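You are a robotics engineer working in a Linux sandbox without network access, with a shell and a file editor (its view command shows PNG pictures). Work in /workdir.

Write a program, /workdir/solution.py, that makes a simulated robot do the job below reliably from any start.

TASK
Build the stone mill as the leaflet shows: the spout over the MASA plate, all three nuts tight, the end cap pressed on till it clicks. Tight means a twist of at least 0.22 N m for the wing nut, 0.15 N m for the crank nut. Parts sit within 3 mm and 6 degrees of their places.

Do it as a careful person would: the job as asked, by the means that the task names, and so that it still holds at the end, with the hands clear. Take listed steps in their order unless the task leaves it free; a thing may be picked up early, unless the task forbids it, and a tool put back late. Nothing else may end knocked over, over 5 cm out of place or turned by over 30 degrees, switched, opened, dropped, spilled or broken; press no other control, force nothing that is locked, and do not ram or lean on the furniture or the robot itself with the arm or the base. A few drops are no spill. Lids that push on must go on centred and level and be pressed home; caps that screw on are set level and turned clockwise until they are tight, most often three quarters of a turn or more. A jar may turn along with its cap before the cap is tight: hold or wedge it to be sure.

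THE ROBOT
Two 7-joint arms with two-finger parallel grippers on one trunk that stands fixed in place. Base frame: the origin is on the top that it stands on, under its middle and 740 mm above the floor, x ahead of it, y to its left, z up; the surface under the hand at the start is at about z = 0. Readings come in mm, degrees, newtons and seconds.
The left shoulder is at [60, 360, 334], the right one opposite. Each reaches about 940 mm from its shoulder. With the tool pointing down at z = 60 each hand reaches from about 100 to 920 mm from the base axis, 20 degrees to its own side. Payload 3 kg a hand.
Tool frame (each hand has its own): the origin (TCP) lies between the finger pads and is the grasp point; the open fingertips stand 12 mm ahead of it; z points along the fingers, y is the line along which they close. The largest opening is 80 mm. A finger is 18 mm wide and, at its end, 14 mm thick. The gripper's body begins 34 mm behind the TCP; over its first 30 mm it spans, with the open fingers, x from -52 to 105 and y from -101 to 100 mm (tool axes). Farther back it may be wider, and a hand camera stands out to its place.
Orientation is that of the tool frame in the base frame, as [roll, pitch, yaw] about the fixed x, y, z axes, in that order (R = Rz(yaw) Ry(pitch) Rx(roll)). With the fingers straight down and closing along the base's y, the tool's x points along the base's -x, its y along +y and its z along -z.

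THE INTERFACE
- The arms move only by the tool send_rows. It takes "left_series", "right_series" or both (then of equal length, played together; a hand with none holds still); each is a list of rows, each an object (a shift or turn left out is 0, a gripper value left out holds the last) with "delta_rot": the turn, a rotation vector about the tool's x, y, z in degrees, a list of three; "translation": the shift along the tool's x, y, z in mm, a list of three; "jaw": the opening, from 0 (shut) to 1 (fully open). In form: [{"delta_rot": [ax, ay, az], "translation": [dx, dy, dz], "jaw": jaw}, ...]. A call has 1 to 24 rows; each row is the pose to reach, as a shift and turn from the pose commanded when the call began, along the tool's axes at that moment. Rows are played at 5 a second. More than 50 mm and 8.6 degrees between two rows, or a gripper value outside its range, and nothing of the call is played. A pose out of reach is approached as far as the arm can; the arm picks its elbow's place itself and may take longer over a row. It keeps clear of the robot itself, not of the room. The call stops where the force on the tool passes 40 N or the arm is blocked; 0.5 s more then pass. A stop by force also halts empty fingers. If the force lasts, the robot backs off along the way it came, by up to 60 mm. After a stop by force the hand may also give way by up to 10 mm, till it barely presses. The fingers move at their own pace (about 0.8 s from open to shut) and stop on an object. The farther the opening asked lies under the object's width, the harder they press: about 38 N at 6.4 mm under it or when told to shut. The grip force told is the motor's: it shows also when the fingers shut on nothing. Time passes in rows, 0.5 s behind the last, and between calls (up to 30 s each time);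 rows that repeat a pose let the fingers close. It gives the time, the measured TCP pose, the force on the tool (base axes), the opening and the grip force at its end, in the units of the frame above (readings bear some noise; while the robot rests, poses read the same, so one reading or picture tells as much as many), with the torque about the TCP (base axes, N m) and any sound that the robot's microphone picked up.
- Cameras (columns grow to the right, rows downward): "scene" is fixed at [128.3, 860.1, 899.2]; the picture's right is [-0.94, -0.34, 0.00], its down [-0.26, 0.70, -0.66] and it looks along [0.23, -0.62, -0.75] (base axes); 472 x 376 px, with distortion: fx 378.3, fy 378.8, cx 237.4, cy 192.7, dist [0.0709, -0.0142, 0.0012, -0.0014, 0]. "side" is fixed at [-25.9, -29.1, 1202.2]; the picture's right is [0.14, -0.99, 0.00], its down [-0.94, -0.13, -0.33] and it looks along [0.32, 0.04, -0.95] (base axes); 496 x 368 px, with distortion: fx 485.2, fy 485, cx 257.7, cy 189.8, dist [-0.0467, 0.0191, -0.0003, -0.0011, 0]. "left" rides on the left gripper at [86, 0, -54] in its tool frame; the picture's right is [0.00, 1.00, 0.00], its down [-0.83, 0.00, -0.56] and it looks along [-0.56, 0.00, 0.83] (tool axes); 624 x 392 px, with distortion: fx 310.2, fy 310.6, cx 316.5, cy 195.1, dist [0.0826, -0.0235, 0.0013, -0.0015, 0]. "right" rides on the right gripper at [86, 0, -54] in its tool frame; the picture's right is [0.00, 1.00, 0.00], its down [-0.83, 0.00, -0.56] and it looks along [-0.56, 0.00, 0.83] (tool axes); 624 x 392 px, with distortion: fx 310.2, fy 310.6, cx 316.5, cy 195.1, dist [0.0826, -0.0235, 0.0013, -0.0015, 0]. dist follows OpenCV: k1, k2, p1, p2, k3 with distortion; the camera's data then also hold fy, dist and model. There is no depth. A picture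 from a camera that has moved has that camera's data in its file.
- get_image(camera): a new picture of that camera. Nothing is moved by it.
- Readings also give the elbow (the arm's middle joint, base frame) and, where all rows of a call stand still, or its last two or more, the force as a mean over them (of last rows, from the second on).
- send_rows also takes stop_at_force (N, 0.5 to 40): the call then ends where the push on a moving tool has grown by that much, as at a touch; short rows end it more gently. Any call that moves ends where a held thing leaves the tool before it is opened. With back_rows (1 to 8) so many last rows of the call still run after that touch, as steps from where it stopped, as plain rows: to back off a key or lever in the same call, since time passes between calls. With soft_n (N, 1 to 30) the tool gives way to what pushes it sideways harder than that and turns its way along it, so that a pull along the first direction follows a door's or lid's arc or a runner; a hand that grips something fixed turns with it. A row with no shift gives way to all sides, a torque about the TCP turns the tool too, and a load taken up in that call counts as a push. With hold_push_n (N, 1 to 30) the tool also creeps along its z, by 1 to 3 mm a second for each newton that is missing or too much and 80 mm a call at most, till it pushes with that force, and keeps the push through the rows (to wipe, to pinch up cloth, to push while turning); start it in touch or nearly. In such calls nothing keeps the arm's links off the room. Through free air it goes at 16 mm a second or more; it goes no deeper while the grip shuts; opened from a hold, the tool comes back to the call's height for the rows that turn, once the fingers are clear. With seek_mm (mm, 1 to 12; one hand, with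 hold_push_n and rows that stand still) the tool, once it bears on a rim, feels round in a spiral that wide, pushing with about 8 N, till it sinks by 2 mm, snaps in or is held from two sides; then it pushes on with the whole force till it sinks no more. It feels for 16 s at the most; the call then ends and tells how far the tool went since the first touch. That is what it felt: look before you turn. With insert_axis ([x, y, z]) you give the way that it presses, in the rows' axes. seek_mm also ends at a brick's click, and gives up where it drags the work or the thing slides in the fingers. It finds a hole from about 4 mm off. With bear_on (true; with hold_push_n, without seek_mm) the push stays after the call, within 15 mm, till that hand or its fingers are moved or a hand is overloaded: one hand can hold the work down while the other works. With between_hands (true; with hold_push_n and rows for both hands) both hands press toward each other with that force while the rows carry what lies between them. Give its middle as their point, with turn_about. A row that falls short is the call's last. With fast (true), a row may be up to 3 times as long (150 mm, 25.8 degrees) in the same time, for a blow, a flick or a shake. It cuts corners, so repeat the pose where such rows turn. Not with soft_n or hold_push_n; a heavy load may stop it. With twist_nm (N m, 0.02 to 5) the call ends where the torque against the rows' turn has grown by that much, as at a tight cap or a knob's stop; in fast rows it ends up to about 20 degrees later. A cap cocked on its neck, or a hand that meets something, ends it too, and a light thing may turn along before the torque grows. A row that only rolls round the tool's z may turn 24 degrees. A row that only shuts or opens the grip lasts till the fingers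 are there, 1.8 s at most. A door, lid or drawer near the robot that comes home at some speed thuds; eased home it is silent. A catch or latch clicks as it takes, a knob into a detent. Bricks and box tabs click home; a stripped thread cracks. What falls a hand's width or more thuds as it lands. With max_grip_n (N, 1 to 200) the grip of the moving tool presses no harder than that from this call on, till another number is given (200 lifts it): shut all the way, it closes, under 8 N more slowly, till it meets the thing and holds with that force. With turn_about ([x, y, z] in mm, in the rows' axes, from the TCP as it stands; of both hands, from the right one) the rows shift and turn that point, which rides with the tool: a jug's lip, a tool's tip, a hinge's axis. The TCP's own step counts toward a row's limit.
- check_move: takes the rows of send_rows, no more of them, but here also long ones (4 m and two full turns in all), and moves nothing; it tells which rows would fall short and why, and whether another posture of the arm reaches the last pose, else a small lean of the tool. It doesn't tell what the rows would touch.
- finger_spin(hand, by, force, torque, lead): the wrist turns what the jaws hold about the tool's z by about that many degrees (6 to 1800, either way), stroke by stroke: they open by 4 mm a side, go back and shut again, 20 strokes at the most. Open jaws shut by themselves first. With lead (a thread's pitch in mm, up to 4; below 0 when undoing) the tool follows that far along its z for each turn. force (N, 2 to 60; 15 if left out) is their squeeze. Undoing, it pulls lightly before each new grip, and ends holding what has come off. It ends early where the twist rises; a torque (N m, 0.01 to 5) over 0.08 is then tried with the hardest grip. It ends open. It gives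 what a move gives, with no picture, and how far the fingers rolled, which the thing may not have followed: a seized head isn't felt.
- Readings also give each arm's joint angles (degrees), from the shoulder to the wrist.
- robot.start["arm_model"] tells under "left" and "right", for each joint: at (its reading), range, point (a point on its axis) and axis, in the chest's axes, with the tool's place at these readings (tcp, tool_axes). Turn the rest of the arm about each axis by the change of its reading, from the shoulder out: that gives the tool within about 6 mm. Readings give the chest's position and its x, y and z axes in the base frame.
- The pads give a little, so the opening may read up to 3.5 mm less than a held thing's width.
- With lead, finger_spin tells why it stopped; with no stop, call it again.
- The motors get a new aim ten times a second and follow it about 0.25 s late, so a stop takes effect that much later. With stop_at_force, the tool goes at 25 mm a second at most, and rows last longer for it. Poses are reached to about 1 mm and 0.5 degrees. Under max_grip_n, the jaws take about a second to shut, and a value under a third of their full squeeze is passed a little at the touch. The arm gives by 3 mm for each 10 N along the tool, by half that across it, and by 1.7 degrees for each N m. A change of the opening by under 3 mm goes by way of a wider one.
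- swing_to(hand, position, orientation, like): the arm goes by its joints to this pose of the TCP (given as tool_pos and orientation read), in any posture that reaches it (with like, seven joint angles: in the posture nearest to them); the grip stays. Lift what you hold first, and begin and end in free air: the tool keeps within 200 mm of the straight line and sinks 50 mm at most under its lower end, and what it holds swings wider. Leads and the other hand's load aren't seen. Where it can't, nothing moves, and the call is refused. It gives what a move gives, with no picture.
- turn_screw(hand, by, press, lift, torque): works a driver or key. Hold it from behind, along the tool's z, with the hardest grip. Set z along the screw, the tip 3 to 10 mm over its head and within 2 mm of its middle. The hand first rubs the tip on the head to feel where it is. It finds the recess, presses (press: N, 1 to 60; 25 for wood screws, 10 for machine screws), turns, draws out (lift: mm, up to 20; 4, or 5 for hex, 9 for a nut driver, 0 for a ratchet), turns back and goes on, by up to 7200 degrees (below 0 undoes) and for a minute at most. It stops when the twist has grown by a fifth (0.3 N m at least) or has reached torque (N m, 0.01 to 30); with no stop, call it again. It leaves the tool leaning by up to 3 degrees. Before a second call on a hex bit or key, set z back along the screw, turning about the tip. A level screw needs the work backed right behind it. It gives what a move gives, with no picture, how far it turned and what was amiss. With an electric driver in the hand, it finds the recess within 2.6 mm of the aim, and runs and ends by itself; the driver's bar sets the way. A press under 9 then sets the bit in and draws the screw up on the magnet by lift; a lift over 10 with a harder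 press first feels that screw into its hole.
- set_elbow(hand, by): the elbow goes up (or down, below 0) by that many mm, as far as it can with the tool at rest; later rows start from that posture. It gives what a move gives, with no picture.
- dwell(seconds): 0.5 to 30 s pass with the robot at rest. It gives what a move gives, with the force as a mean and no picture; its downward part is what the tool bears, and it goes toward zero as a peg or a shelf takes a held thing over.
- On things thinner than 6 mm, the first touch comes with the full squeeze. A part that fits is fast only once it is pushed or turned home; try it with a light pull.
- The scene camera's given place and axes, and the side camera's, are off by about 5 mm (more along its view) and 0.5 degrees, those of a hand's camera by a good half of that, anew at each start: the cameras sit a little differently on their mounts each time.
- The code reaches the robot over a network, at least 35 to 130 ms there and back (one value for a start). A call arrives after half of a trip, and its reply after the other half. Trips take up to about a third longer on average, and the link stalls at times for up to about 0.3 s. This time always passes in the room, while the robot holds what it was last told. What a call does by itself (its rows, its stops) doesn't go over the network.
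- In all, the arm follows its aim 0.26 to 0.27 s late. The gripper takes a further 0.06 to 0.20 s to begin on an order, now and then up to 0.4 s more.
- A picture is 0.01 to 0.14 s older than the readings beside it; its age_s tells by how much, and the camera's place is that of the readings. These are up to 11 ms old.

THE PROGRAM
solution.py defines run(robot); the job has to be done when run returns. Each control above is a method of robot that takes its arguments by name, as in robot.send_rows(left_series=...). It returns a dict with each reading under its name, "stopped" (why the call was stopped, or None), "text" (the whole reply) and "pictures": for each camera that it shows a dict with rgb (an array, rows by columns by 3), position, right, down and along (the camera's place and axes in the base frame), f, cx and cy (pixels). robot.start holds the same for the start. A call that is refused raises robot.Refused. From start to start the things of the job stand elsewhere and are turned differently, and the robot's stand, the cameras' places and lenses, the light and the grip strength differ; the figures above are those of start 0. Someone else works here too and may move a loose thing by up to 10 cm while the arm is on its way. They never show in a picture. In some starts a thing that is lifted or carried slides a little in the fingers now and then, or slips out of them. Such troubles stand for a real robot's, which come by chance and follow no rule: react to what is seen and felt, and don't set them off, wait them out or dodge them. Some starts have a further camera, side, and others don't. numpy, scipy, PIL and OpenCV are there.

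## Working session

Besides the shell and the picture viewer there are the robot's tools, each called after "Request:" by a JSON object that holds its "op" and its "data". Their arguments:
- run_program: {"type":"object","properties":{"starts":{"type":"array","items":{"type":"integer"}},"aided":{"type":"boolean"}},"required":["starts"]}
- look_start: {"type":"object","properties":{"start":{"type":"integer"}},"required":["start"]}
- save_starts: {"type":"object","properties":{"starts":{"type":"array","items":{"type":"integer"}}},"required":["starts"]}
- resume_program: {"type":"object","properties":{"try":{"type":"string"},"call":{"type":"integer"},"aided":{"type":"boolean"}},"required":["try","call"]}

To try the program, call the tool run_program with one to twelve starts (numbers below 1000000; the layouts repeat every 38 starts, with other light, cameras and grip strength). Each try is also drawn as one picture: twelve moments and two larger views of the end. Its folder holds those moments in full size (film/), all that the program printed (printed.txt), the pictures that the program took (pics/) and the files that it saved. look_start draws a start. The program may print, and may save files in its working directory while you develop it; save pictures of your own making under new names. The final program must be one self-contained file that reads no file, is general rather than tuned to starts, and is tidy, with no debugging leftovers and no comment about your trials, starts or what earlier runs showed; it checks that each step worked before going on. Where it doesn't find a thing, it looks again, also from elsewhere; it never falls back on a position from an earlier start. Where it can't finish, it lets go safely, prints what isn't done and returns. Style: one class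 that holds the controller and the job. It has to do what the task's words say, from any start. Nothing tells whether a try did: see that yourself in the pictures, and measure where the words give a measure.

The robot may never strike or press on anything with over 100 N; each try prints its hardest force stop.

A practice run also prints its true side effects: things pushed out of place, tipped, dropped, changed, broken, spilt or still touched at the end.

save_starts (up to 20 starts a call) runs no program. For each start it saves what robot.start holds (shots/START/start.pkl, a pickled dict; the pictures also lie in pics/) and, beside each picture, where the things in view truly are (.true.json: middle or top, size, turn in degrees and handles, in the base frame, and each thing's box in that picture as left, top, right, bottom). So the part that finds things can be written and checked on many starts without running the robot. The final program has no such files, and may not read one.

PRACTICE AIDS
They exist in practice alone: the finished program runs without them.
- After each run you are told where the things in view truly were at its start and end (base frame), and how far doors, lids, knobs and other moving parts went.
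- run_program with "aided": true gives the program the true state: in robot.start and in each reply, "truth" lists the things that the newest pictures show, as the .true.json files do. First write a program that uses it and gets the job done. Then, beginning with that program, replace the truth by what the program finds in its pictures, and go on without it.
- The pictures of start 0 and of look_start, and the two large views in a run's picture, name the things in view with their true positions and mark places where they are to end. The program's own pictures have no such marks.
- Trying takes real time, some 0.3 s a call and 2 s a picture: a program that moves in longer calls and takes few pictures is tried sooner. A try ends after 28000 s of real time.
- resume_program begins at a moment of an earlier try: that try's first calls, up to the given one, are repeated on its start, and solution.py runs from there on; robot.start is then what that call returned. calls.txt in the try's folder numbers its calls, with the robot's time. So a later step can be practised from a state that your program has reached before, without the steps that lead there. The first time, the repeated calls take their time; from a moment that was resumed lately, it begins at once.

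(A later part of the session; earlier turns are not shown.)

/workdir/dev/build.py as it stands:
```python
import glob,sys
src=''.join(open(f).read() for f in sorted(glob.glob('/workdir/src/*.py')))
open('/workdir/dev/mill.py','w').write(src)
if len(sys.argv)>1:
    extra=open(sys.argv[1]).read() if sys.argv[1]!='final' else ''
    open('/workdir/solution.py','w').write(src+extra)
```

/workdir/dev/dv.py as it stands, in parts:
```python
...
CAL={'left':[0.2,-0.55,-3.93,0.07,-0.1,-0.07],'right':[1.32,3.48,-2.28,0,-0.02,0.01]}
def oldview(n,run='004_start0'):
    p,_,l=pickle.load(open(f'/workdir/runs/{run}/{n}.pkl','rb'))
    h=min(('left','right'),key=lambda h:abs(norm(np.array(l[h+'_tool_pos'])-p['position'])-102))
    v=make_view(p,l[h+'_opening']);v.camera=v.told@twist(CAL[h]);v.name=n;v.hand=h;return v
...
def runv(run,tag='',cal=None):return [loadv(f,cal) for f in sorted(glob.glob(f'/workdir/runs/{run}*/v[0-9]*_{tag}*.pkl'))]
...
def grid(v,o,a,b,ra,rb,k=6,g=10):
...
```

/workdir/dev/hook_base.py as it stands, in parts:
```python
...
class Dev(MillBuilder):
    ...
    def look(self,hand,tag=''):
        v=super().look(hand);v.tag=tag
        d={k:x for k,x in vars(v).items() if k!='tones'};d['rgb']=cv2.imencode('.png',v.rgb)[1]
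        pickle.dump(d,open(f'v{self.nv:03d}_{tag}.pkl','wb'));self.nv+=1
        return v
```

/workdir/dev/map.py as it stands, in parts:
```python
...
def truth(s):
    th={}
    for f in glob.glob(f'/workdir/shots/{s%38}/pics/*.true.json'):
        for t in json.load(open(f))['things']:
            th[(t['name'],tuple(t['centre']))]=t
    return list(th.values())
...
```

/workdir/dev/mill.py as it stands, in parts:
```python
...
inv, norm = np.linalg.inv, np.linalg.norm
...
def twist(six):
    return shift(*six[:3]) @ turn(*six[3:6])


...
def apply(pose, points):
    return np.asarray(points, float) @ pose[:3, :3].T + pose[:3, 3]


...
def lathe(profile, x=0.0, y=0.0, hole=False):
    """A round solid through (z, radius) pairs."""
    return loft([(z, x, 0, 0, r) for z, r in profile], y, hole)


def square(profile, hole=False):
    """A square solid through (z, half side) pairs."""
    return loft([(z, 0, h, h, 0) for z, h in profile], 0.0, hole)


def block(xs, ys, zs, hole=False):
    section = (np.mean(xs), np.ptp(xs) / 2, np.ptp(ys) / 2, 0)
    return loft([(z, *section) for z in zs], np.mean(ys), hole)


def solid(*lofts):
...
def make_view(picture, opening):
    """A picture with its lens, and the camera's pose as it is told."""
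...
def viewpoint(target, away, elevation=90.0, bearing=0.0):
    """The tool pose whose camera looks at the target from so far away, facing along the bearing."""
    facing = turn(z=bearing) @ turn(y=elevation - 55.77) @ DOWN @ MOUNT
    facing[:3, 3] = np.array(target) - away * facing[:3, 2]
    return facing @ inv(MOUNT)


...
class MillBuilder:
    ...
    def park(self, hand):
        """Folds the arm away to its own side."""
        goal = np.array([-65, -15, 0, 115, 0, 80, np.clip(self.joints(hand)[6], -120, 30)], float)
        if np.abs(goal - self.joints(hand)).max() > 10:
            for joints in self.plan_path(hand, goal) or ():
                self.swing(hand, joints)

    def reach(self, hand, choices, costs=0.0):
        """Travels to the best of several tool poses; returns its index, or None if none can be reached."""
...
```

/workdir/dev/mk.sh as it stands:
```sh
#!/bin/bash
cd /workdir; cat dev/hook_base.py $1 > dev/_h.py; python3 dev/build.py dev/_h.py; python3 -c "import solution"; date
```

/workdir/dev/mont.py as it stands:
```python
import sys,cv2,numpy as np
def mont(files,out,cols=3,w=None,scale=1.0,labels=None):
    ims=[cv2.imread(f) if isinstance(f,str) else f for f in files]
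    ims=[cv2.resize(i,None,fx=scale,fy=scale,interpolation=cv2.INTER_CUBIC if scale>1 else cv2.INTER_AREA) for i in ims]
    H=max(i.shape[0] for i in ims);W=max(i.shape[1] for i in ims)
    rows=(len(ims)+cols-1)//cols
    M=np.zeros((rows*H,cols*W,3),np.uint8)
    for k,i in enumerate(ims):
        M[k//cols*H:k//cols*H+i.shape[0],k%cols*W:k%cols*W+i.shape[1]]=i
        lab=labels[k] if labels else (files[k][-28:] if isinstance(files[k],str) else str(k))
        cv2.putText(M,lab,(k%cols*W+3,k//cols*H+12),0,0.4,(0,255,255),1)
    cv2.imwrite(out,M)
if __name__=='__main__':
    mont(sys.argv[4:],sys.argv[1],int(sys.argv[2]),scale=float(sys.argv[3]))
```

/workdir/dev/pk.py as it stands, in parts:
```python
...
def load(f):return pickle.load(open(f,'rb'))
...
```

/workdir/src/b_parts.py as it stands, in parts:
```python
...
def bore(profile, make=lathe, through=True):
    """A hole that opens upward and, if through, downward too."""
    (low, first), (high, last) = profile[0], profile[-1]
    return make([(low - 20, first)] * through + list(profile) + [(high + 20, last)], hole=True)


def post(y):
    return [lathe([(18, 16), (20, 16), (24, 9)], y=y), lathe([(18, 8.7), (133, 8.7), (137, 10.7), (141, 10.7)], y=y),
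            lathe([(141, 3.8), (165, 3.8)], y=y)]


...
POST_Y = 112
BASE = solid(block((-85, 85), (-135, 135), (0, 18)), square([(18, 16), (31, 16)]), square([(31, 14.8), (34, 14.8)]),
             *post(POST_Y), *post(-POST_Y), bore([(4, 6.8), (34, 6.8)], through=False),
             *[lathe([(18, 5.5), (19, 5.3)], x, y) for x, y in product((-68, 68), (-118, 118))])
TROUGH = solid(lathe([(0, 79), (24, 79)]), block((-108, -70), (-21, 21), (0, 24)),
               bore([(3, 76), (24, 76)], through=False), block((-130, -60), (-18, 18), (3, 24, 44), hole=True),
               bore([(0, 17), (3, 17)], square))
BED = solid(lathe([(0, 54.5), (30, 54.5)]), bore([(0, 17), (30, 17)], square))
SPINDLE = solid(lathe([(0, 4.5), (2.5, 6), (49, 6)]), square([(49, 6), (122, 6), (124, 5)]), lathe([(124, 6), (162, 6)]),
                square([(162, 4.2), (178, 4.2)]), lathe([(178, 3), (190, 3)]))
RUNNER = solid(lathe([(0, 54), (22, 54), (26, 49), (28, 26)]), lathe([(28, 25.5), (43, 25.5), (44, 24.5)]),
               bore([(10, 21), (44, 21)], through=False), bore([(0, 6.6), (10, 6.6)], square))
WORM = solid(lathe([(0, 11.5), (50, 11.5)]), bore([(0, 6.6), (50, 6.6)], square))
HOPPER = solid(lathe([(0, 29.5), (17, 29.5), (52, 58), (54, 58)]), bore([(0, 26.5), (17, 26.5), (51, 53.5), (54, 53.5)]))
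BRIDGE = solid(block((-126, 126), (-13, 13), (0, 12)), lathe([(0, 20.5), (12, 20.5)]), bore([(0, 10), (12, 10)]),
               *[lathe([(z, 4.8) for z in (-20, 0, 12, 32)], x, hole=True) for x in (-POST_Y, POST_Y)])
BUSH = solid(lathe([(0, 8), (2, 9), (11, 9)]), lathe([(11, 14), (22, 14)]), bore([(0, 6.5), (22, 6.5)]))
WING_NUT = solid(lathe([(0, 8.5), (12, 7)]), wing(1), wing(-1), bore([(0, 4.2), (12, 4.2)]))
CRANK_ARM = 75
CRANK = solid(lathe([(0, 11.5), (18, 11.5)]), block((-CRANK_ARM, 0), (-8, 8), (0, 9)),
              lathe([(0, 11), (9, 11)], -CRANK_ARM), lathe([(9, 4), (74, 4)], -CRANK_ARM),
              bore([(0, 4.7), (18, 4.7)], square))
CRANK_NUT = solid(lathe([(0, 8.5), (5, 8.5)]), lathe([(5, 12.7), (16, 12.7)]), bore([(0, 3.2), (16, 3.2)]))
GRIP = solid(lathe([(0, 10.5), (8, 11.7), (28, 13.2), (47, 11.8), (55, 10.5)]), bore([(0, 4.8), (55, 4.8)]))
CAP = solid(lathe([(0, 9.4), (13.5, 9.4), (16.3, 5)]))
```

View /workdir/v/a.png

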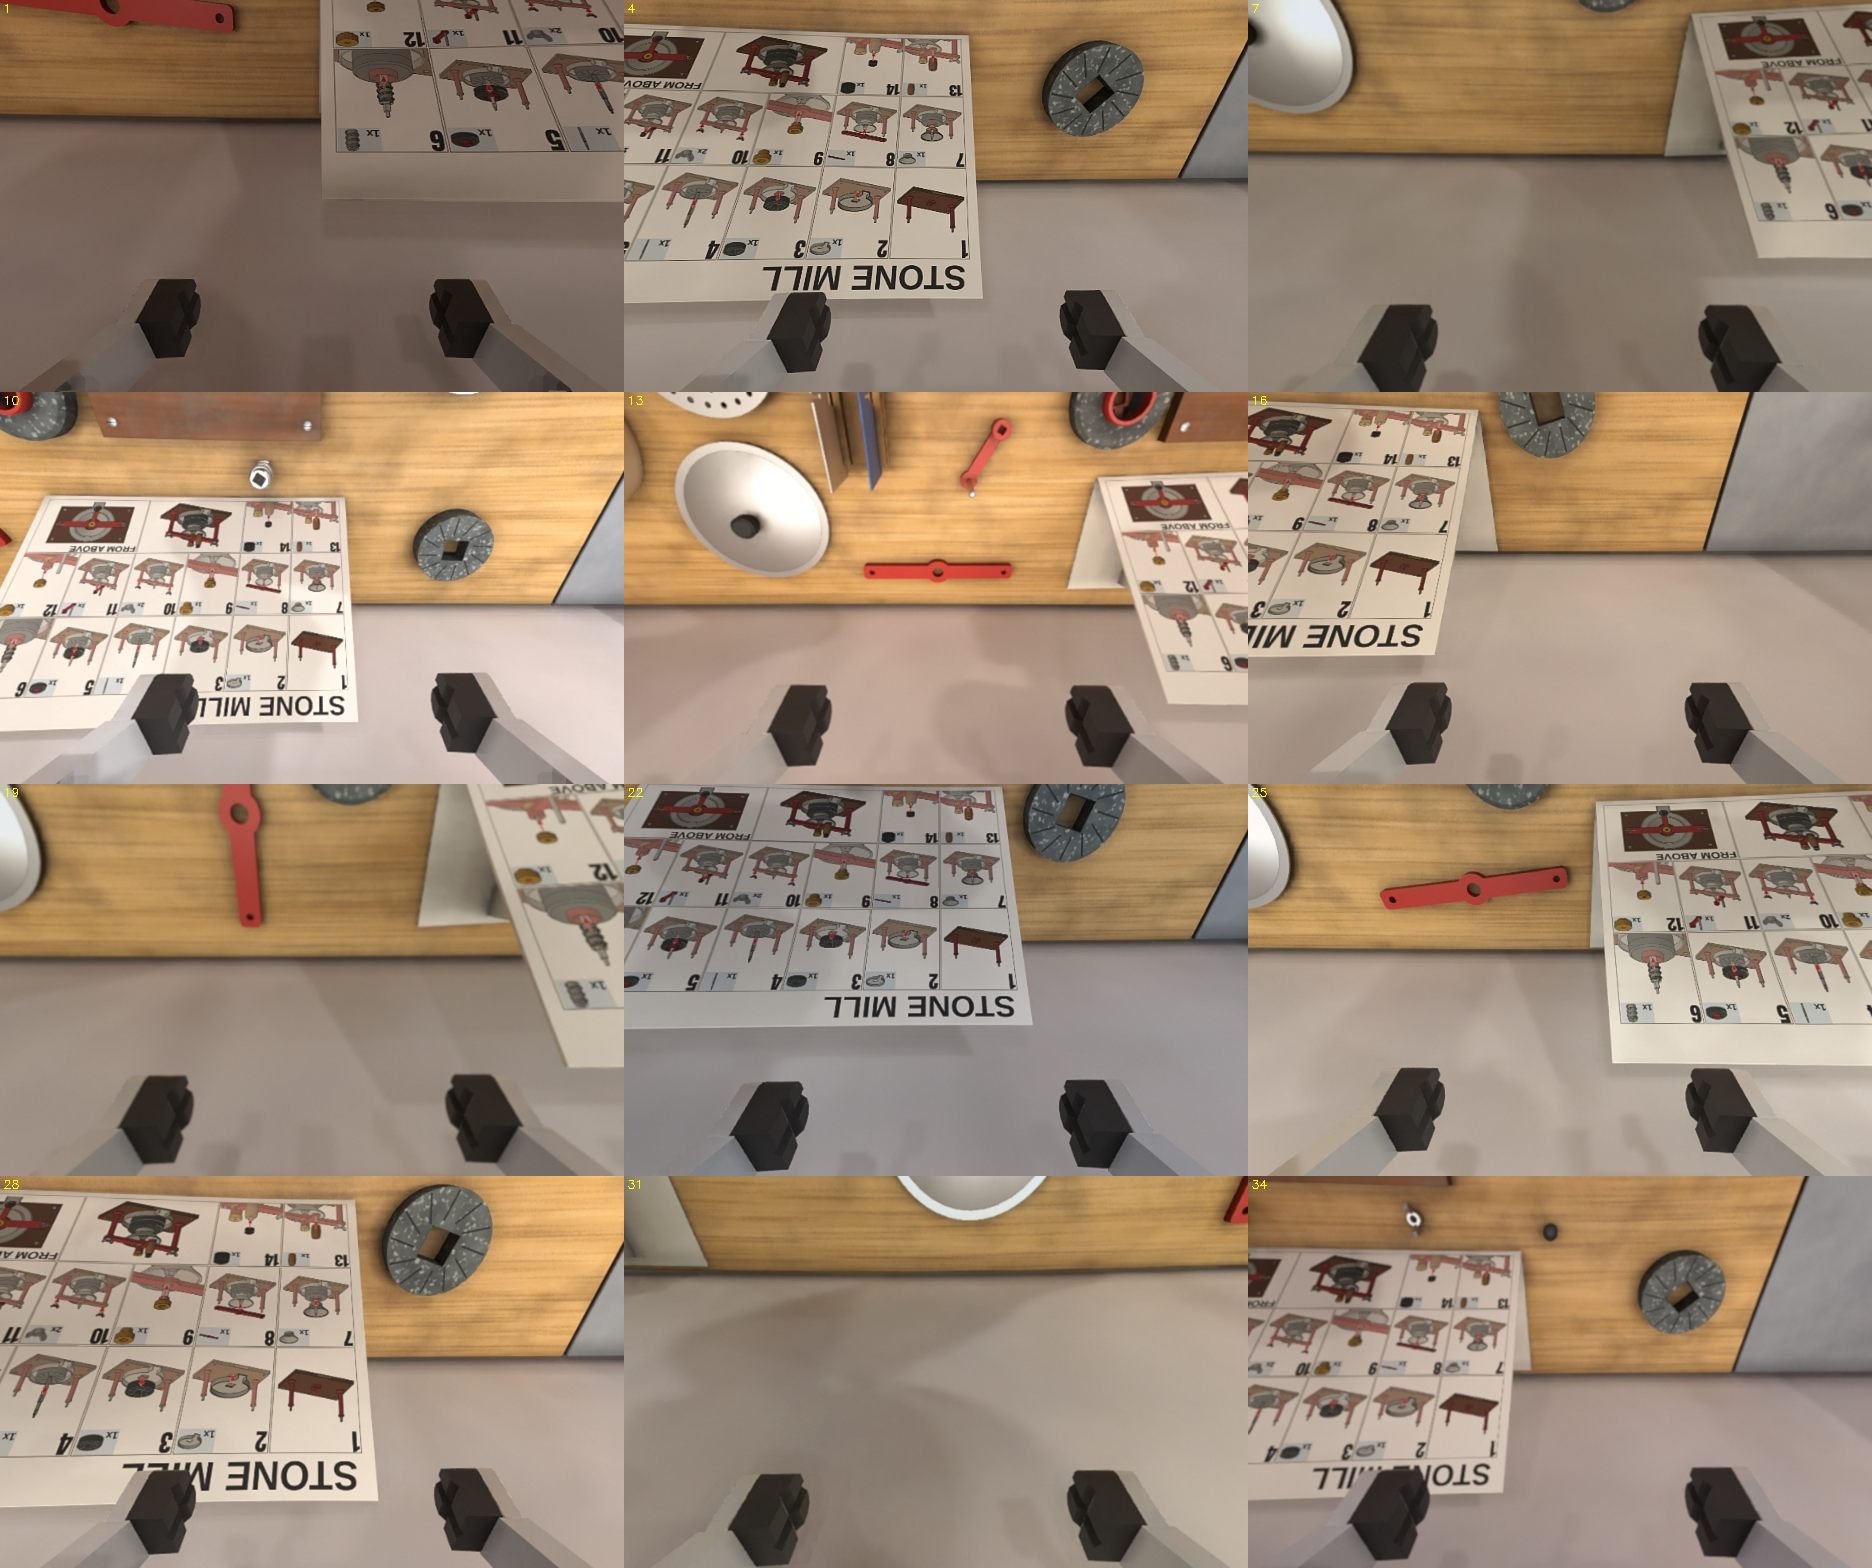

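```bash
cd /workdir; cat > dev/t7.py <<'E'
from dv import *
ims=[]
for h in('left','right'):
    st=pickle.load(open(f'/workdir/shots/0/start.pkl','rb'))
    v=make_view(st['pictures'][h],80);v.camera=v.told@twist(CAL[h])
    v.rgb=(255*(v.rgb/255.)**.55).astype(np.uint8)
    T=v.tool
    ims.append(grid(v,apply(T,(9,0,0)),T[:3,1],T[:3,2],(25,75),(-30,25),12,5))
    ims.append(grid(v,apply(T,(0,40,0)),-T[:3,0],T[:3,2],(-25,25),(-30,25),12,5))
v=oldview('base_front');ims.append(np.ascontiguousarray(v.rgb[::-1,::-1,::-1]))
v=oldview('base_top');ims.append(np.ascontiguousarray(v.rgb[::-1,::-1,::-1]))
mont([ims[0],ims[1],ims[4],ims[2],ims[3],ims[5]],'/workdir/v/a.png',3)
E
python3 dev/t7.py
```

```text
(no output)
```

View /workdir/v/a.png

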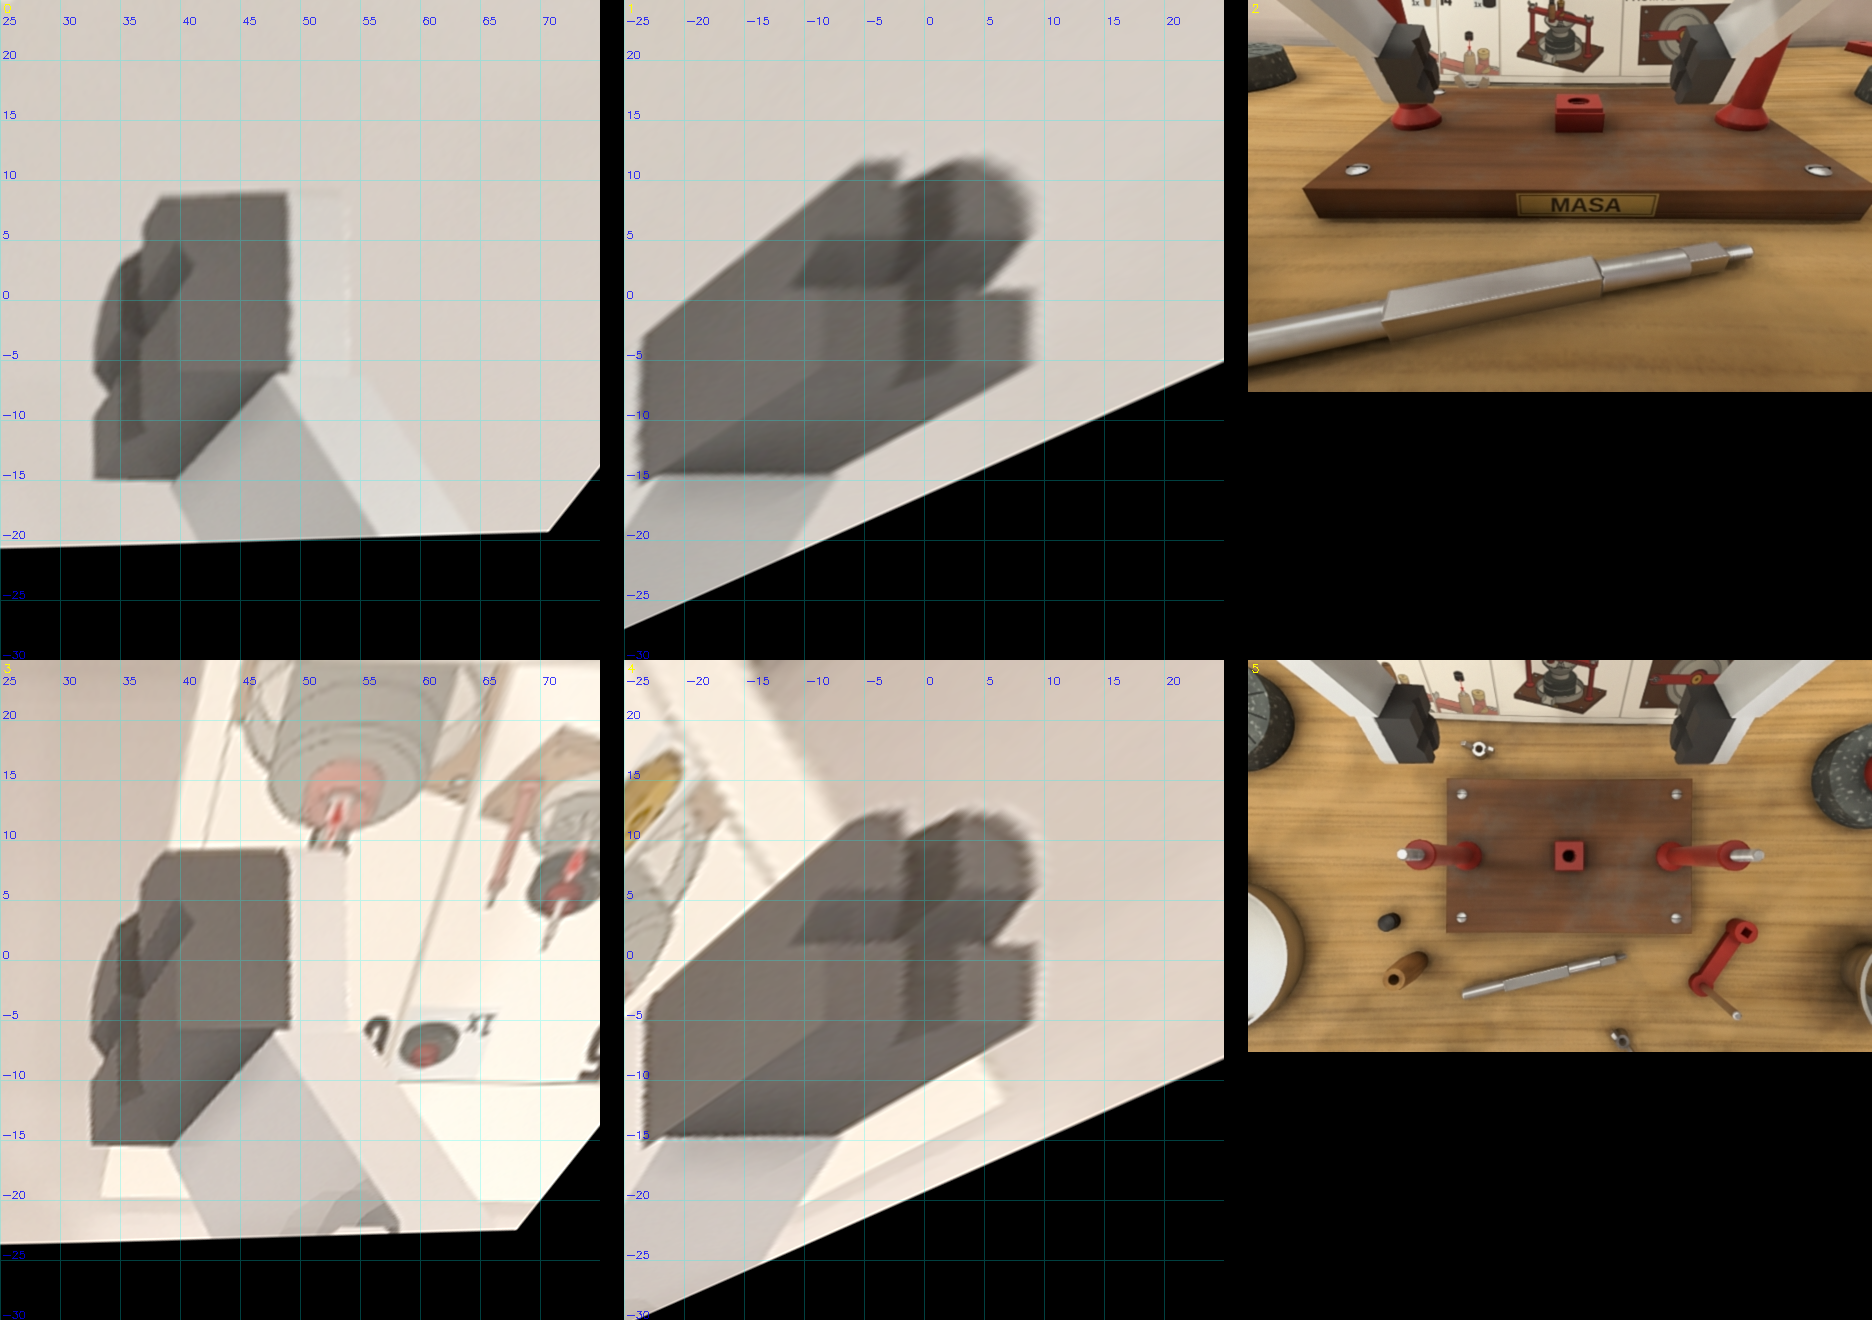

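```bash
cd /workdir; python3 - <<'E'
import re
s=open('src/b_parts.py').read()
s=s.replace('''    return [lathe([(18, 16), (20, 16), (24, 9)], y=y), lathe([(18, 8.7), (133, 8.7), (137, 10.7), (141, 10.7)], y=y),
            lathe([(141, 3.8), (165, 3.8)], y=y)]''','''    return [lathe([(18, 15.7), (21.5, 15.7), (29, 9), (133, 8.7), (136.4, 10.8), (140, 10.8)], y=y),
            lathe([(140, 3.9), (164, 3.9), (165, 3.1)], y=y)]''')
s=s.replace('square([(18, 16), (31, 16)]), square([(31, 14.8), (34, 14.8)])','square([(18, 15.8), (32, 15.8), (34, 14.9)])').replace('(4, 6.8), (34, 6.8)','(4, 6.7), (34, 6.7)')
s=s.replace('bore([(3, 76), (24, 76)]','bore([(3.5, 76), (24, 76)]').replace('(3, 24, 44), hole','(3.5, 24, 44), hole').replace('bore([(0, 17), (3, 17)], square)','bore([(0, 16.6), (3.5, 16.6)], square)')
s=s.replace('bore([(0, 17), (30, 17)], square)','bore([(0, 16.6), (30, 16.6)], square)')
s=s.replace('lathe([(0, 54), (22, 54), (26, 49), (28, 26)]), lathe([(28, 25.5), (43, 25.5), (44, 24.5)])','lathe([(0, 54.7), (23, 54.7), (26, 49), (28, 26)]), lathe([(28, 25.9), (42.3, 25.9), (44, 24.6)])').replace('bore([(10, 21), (44, 21)]','bore([(10, 20.9), (44, 20.9)]')
s=s.replace('(51, 53.5), (54, 53.5)','(51, 54), (54, 54)')
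s=s.replace('lathe([(0, 20.5), (12, 20.5)]), bore([(0, 10), (12, 10)])','lathe([(0, 20.9), (12, 20.9)]), bore([(0, 9.3), (12, 9.3)])').replace('(z, 4.8) for z','(z, 4.4) for z')
s=s.replace('(11, 9)]), lathe([(11, 14), (22, 14)]), bore([(0, 6.5), (22, 6.5)])','(12, 9)]), lathe([(12, 14), (22, 14)]), bore([(0, 6.4), (22, 6.4)])')
s=s.replace('lathe([(0, 8.5), (12, 7)])','lathe([(0, 8.7), (12, 7.5)])')
s=s.replace('lathe([(0, 11.5), (18, 11.5)]), block((-CRANK_ARM, 0), (-8, 8), (0, 9))','lathe([(0, 11.9), (18, 11.9)]), block((-CRANK_ARM, 0), (-8, 8), (0, 9.7))').replace('lathe([(0, 11), (9, 11)], -CRANK_ARM), lathe([(9, 4), (74, 4)]','lathe([(0, 11), (9.7, 11)], -CRANK_ARM), lathe([(9.7, 3.8), (73.7, 3.8)]')
s=s.replace('12.7','12.9').replace('(28, 13.2)','(28, 13.6)').replace('(0, 4.8), (55, 4.8)','(0, 4.9), (55, 4.9)').replace('CAP = solid(lathe([(0, 9.4),','CAP = solid(lathe([(0, 8.5), (1.2, 9.4),')
open('src/b_parts.py','w').write(s)
E
cat > dev/h2.py <<'E'

def run(robot):
    b=Dev(robot);b.wall=670
    import sys;sys.path.insert(0,'/workdir/dev')
    from map import truth
    S=int(os.getcwd().split('start')[-1].strip('/').split('/')[0]) if 'start' in os.getcwd() else None
    if S is None:
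        S=min(range(38),key=lambda s:norm(np.array(pickle.load(open(f'/workdir/shots/{s}/start.pkl','rb'))['left_tool_pos'])-robot.start['left_tool_pos']))
    T={t['name']:t for t in truth(S)}
    sp=T['mill spindle']['centre']
    mx,my=(T['stone mill leaflet']['centre'][0]-245,T['stone mill leaflet']['centre'][1]) if 'stone mill leaflet' in T else (390,sp[1])
    b.fixtures['unknown']=(solid(block((150,900),(-1200,1400),(0,280))),np.eye(4))
    def shot(h,tag,p,d,els=(90,78,66),azs=range(0,360,30)):
        t=time.time()
        C=[(e,a) for e in els for a in azs]
        try:k=b.reach(h,[viewpoint(p,d/np.sin(np.radians(e)),e,a) for e,a in C],np.array([(els[0]-e)/12 for e,a in C]))
        except Trouble as e:print(e);return
        print(tag,h,p,None if k is None else C[k],round(time.time()-t,1))
        if k is not None:b.look(h,tag)
    L,R='left','right'
    b.park(R)
    shot(L,'first',(350,300,0),520)
    st=[(mx+dx,my+dy,0) for k,dy in enumerate((520,260,0,-260,-520)) for dx in ((-150,110) if k%2 else (110,-150))]
    for p in st:
        if p[1]>50:shot(L,'survey',p,440)
    b.park(L)
    shot(R,'first',(350,-50,0),520)
    for p in st:
        if p[1]<=50:shot(R,'survey',p,440)
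    b.fixtures['unknown']=(solid(block((mx+130,900),(-1200,1400),(0,280)),block((150,900),(-1200,1400),(0,180))),np.eye(4))
    shot(R,'masa',(mx-40,my,30),280,(56,65),range(-60,61,15))
    shot(L,'masa',(mx-40,my,30),280,(56,65),range(-60,61,15))
E
sed -i 's/^        print(f"  {s\[.t.\]:.1f} {control}/        if self.loud or r["stopped"]:print(f"  {s['"'t'"']:.1f} {control}/; s/^    nv=0/    nv=0;loud=False/' dev/hook_base.py; grep -n "loud" dev/hook_base.py; dev/mk.sh dev/h2.py
```

```text
7:    nv=0;loud=False
15:        if self.loud or r["stopped"]:print(f"  {s['t']:.1f} {control} {h[0]} {s['t']-t0:.1f}s/{time.time()-t:.1f} {s[h+'_tool_pos']} {s[h+'_orientation']} F{s[h+'_force']} o{s[h+'_opening']} {x} {r['stopped'] or ''}")
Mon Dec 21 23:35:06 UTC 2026
```

Request:
{"op": "run_program", "data": {"starts": [0,13]}}

```text
start 0: the program ran to its end; ended at 59 s after 37 calls; force stops 0; side effects: none; picture: runs/007_start0/film.png
truly, at the start (base frame, mm): masa trough middle [291.0, 456.0, 12.0], turned 93.0 degrees; bed stone middle [532.0, 442.0, 15.0], turned 131.0 degrees; mill spindle middle [250.0, 106.0, 6.0], turned 103.0 degrees; runner stone middle [470.0, -247.0, 22.0], turned -100.0 degrees; feed worm middle [693.0, -181.0, 25.0], turned -89.0 degrees; corn hopper middle [259.0, -252.0, 27.0], turned 144.0 degrees; mill bridge middle [590.0, -360.0, 6.0], turned -178.0 degrees; bearing bush middle [149.0, 203.0, 11.0], turned -142.0 degrees; mill crank middle [272.0, -91.0, 37.0], turned 146.0 degrees; crank grip middle [265.0, 251.0, 28.0], turned -81.0 degrees; wing nut middle [179.0, 20.0, 11.0], turned -134.0 degrees; wing nut middle [505.0, 181.0, 11.0], turned 79.0 degrees; crank nut middle [150.0, -97.0, 8.0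], turned -125.0 degrees; end cap middle [310.0, 282.0, 8.0], turned 92.0 degrees; stone mill leaflet middle [633.0, 89.0, 133.0], turned -91.0 degrees; narrow divider middle [415.0, -426.0, 48.0], turned 0.0 degrees
truly, at the end (base frame, mm): masa trough middle [291.0, 456.0, 12.0], turned 93.0 degrees; bed stone middle [532.0, 442.0, 15.0], turned 131.0 degrees; mill spindle middle [250.0, 106.0, 6.0], turned 103.0 degrees; runner stone middle [470.0, -247.0, 22.0], turned -100.0 degrees; feed worm middle [693.0, -181.0, 25.0], turned -89.0 degrees; corn hopper middle [259.0, -252.0, 27.0], turned 144.0 degrees; mill bridge middle [590.0, -360.0, 6.0], turned -178.0 degrees; bearing bush middle [149.0, 203.0, 11.0], turned -142.0 degrees; mill crank middle [272.0, -91.0, 37.0], turned 146.0 degrees; crank grip middle [265.0, 251.0, 28.0], turned -81.0 degrees; wing nut middle [179.0, 20.0, 11.0], turned -134.0 degrees; wing nut middle [505.0, 181.0, 11.0], turned 79.0 degrees; crank nut middle [150.0, -97.0, 8.0], turned -125.0 degrees; end cap middle [310.0, 282.0, 8.0], turned 92.0 degrees; stone mill leaflet middle [633.0, 89.0, 133.0], turned -91.0 degrees
truly, parts that move: pink mailer right inner wall turns from 90 (shut) to 0 (open) degrees: -0 at the start, -0 to -0 on the way, -0 at the end
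first left (350, 300, 0) (90, 0) 1.7
survey left (498.0, 609.0, 0) (90, 60) 4.6
survey left (238.0, 609.0, 0) (90, 60) 2.6
survey left (238.0, 349.0, 0) (90, 0) 2.8
survey left (498.0, 349.0, 0) (90, 60) 2.2
survey left (498.0, 89.0, 0) (90, 60) 4.1
survey left (238.0, 89.0, 0) (90, 0) 1.8
first right (350, -50, 0) (90, 0) 4.6
survey right (238.0, -171.0, 0) (90, 30) 2.1
survey right (498.0, -171.0, 0) (90, 60) 2.2
survey right (498.0, -431.0, 0) (90, 60) 4.4
survey right (238.0, -431.0, 0) (90, 0) 2.0
masa right (348.0, 89.0, 30) (65, 60) 2.7
masa left (348.0, 89.0, 30) (65, 60) 8.5

start 13: the program ran to its end; ended at 69 s after 40 calls; force stops 0; side effects: none; picture: runs/007_start13/film.png
truly, at the start (base frame, mm): masa trough middle [229.0, 820.0, 12.0], turned 112.0 degrees; bed stone middle [500.0, 817.0, 15.0], turned 53.0 degrees; mill spindle middle [253.0, 474.0, 6.0], turned 83.0 degrees; runner stone middle [421.0, 275.0, 22.0], turned 14.0 degrees; feed worm middle [174.0, 493.0, 25.0], turned 173.0 degrees; corn hopper middle [175.0, 169.0, 27.0], turned -177.0 degrees; mill bridge middle [668.0, 53.0, 6.0], turned -90.0 degrees; bearing bush middle [191.0, 332.0, 11.0], turned -66.0 degrees; mill crank middle [484.0, 117.0, 37.0], turned -31.0 degrees; crank grip middle [418.0, 679.0, 28.0], turned -69.0 degrees; wing nut middle [173.0, 579.0, 11.0], turned 104.0 degrees; wing nut middle [218.0, 651.0, 11.0], turned -114.0 degrees; crank nut middle [182.0, 270.0, 8.0], turned 70.0 degrees; end cap middle [523.0, 971.0, 8.0], turned -147.0 degrees; narrow divider middle [415.0, -26.0, 48.0], turned 0.0 degrees; wide divider middle [415.0, -74.0, 48.0], turned 0.0 degrees
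truly, at the end (base frame, mm): masa trough middle [229.0, 820.0, 12.0], turned 112.0 degrees; bed stone middle [500.0, 817.0, 15.0], turned 53.0 degrees; mill spindle middle [253.0, 474.0, 6.0], turned 83.0 degrees; runner stone middle [421.0, 275.0, 22.0], turned 14.0 degrees; feed worm middle [174.0, 493.0, 25.0], turned 173.0 degrees; corn hopper middle [175.0, 169.0, 27.0], turned -177.0 degrees; mill bridge middle [668.0, 53.0, 6.0], turned -90.0 degrees; bearing bush middle [191.0, 332.0, 11.0], turned -66.0 degrees; mill crank middle [484.0, 117.0, 37.0], turned -31.0 degrees; crank grip middle [418.0, 679.0, 28.0], turned -69.0 degrees; wing nut middle [173.0, 579.0, 11.0], turned 104.0 degrees; wing nut middle [218.0, 651.0, 11.0], turned -114.0 degrees; crank nut middle [182.0, 270.0, 8.0], turned 70.0 degrees; end cap middle [523.0, 971.0, 8.0], turned -147.0 degrees; stone mill leaflet middle [606.0, 492.0, 133.0], turned -89.0 degrees
truly, parts that move: pink mailer right inner wall turns from 90 (shut) to 0 (open) degrees: -0 at the start, -0 to -0 on the way, -0 at the end
first left (350, 300, 0) (90, 0) 3.3
survey left (500, 994.0, 0) (90, 150) 5.4
survey left (240, 994.0, 0) (90, 150) 2.1
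survey left (240, 734.0, 0) (90, 90) 2.0
survey left (500, 734.0, 0) (90, 90) 1.6
survey left (500, 474.0, 0) (90, 60) 4.4
survey left (240, 474.0, 0) (90, 30) 2.0
survey left (240, 214.0, 0) (90, 330) 2.9
survey left (500, 214.0, 0) (90, 300) 2.2
first right (350, -50, 0) (90, 0) 3.7
survey right (500, -46.0, 0) (90, 300) 1.6
survey right (240, -46.0, 0) (90, 0) 1.6
masa right (350, 474.0, 30) (56, 60) 3.1
masa left (350, 474.0, 30) (65, -60) 8.9
```

```bash
cd /workdir; cat > dev/t8.py <<'E'
from dv import *
vs=runv(sys.argv[1],sys.argv[2] if len(sys.argv)>2 else '')
mont([np.ascontiguousarray(v.rgb[::-1,::-1,::-1]) for v in vs],'/workdir/v/a.png',3,labels=[v.name for v in vs])
E
python3 dev/t8.py 007_start0; ls -la --time-style=full-iso runs/007_start0/v000* runs/007_start0/v013* runs/007_start13/v000* runs/007_start13/v013*
```

```text
-rw-r--r-- 1 agent agent 321938 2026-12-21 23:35:42.097657378 +0000 runs/007_start0/v000_first.pkl
-rw-r--r-- 1 agent agent 367804 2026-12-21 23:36:49.293806165 +0000 runs/007_start0/v013_masa.pkl
-rw-r--r-- 1 agent agent 340176 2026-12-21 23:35:48.994277081 +0000 runs/007_start13/v000_first.pkl
-rw-r--r-- 1 agent agent 380371 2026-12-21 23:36:56.179983217 +0000 runs/007_start13/v013_masa.pkl
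```

View /workdir/v/a.png

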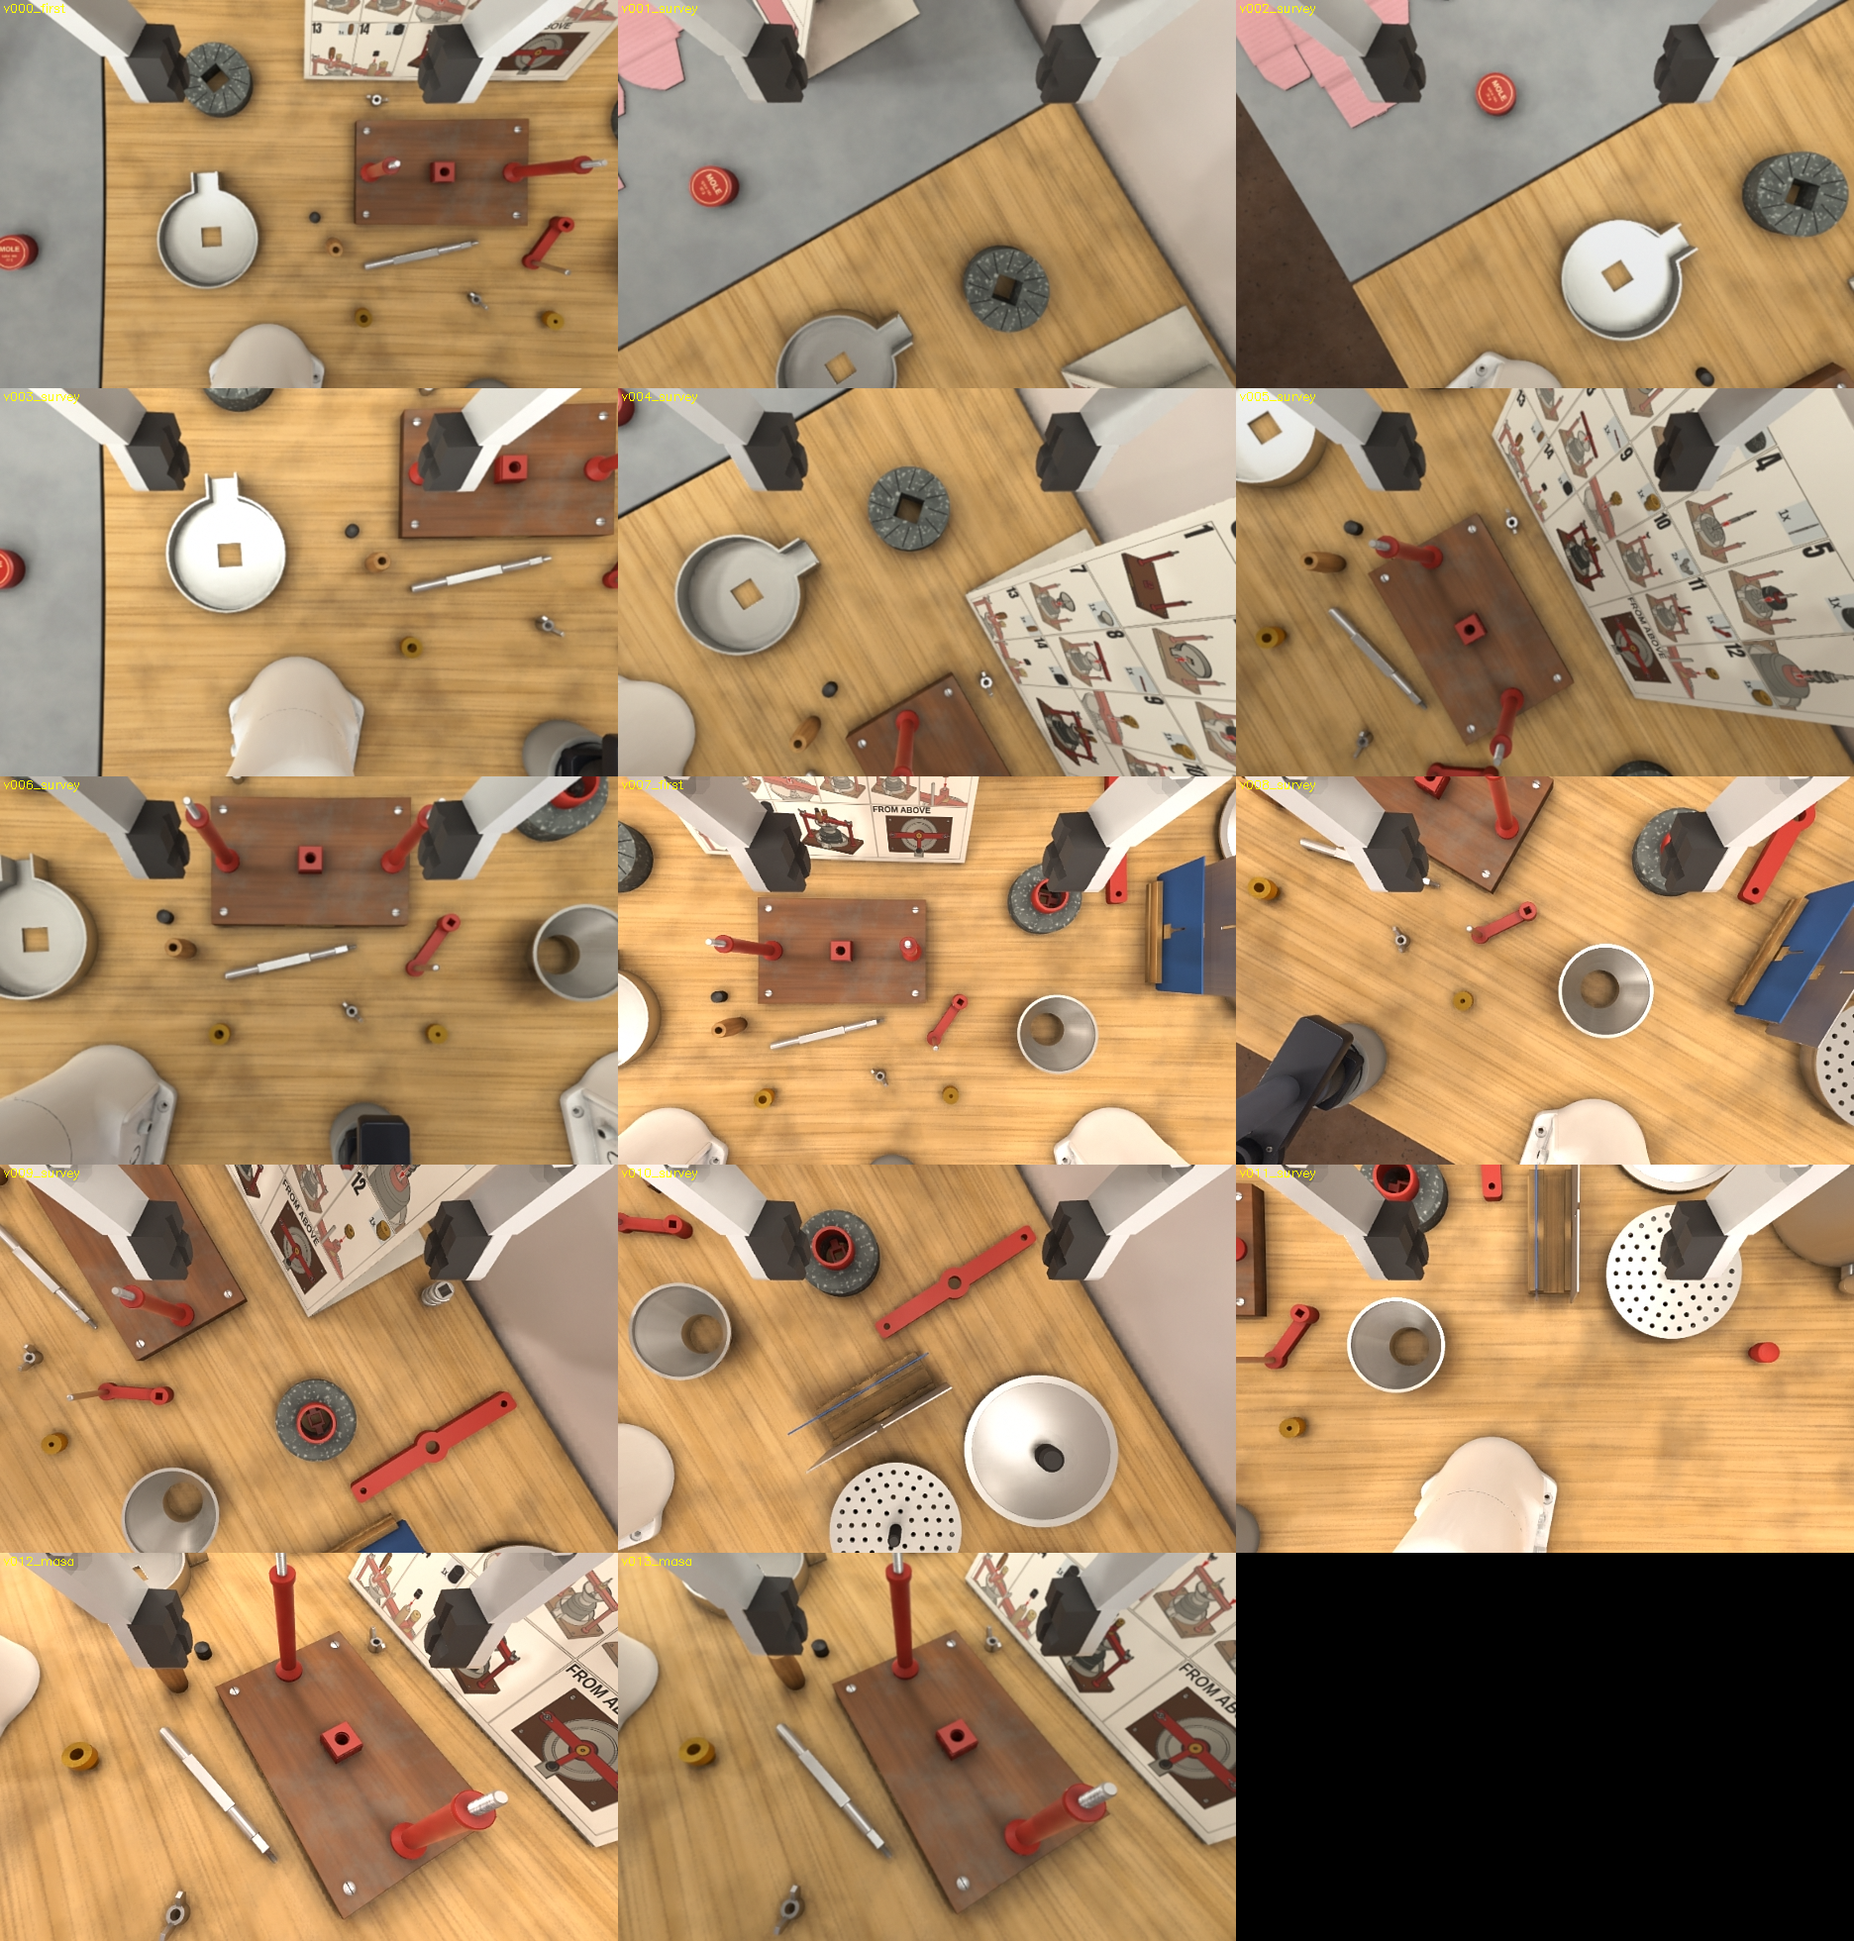

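```bash
cd /workdir; sed -i 's/(520,260,0,-260,-520)/(460,230,0,-230,-460)/; s/(mx-40,my,30),280,(56,65),range(-60,61,15)/(mx-30,my,30),250,(45,55),range(-45,46,15)/; s/(-150,110) if k%2 else (110,-150)/(-170,130) if k%2 else (130,-170)/' dev/h2.py; dev/mk.sh dev/h2.py
```

```text
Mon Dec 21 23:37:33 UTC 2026
```

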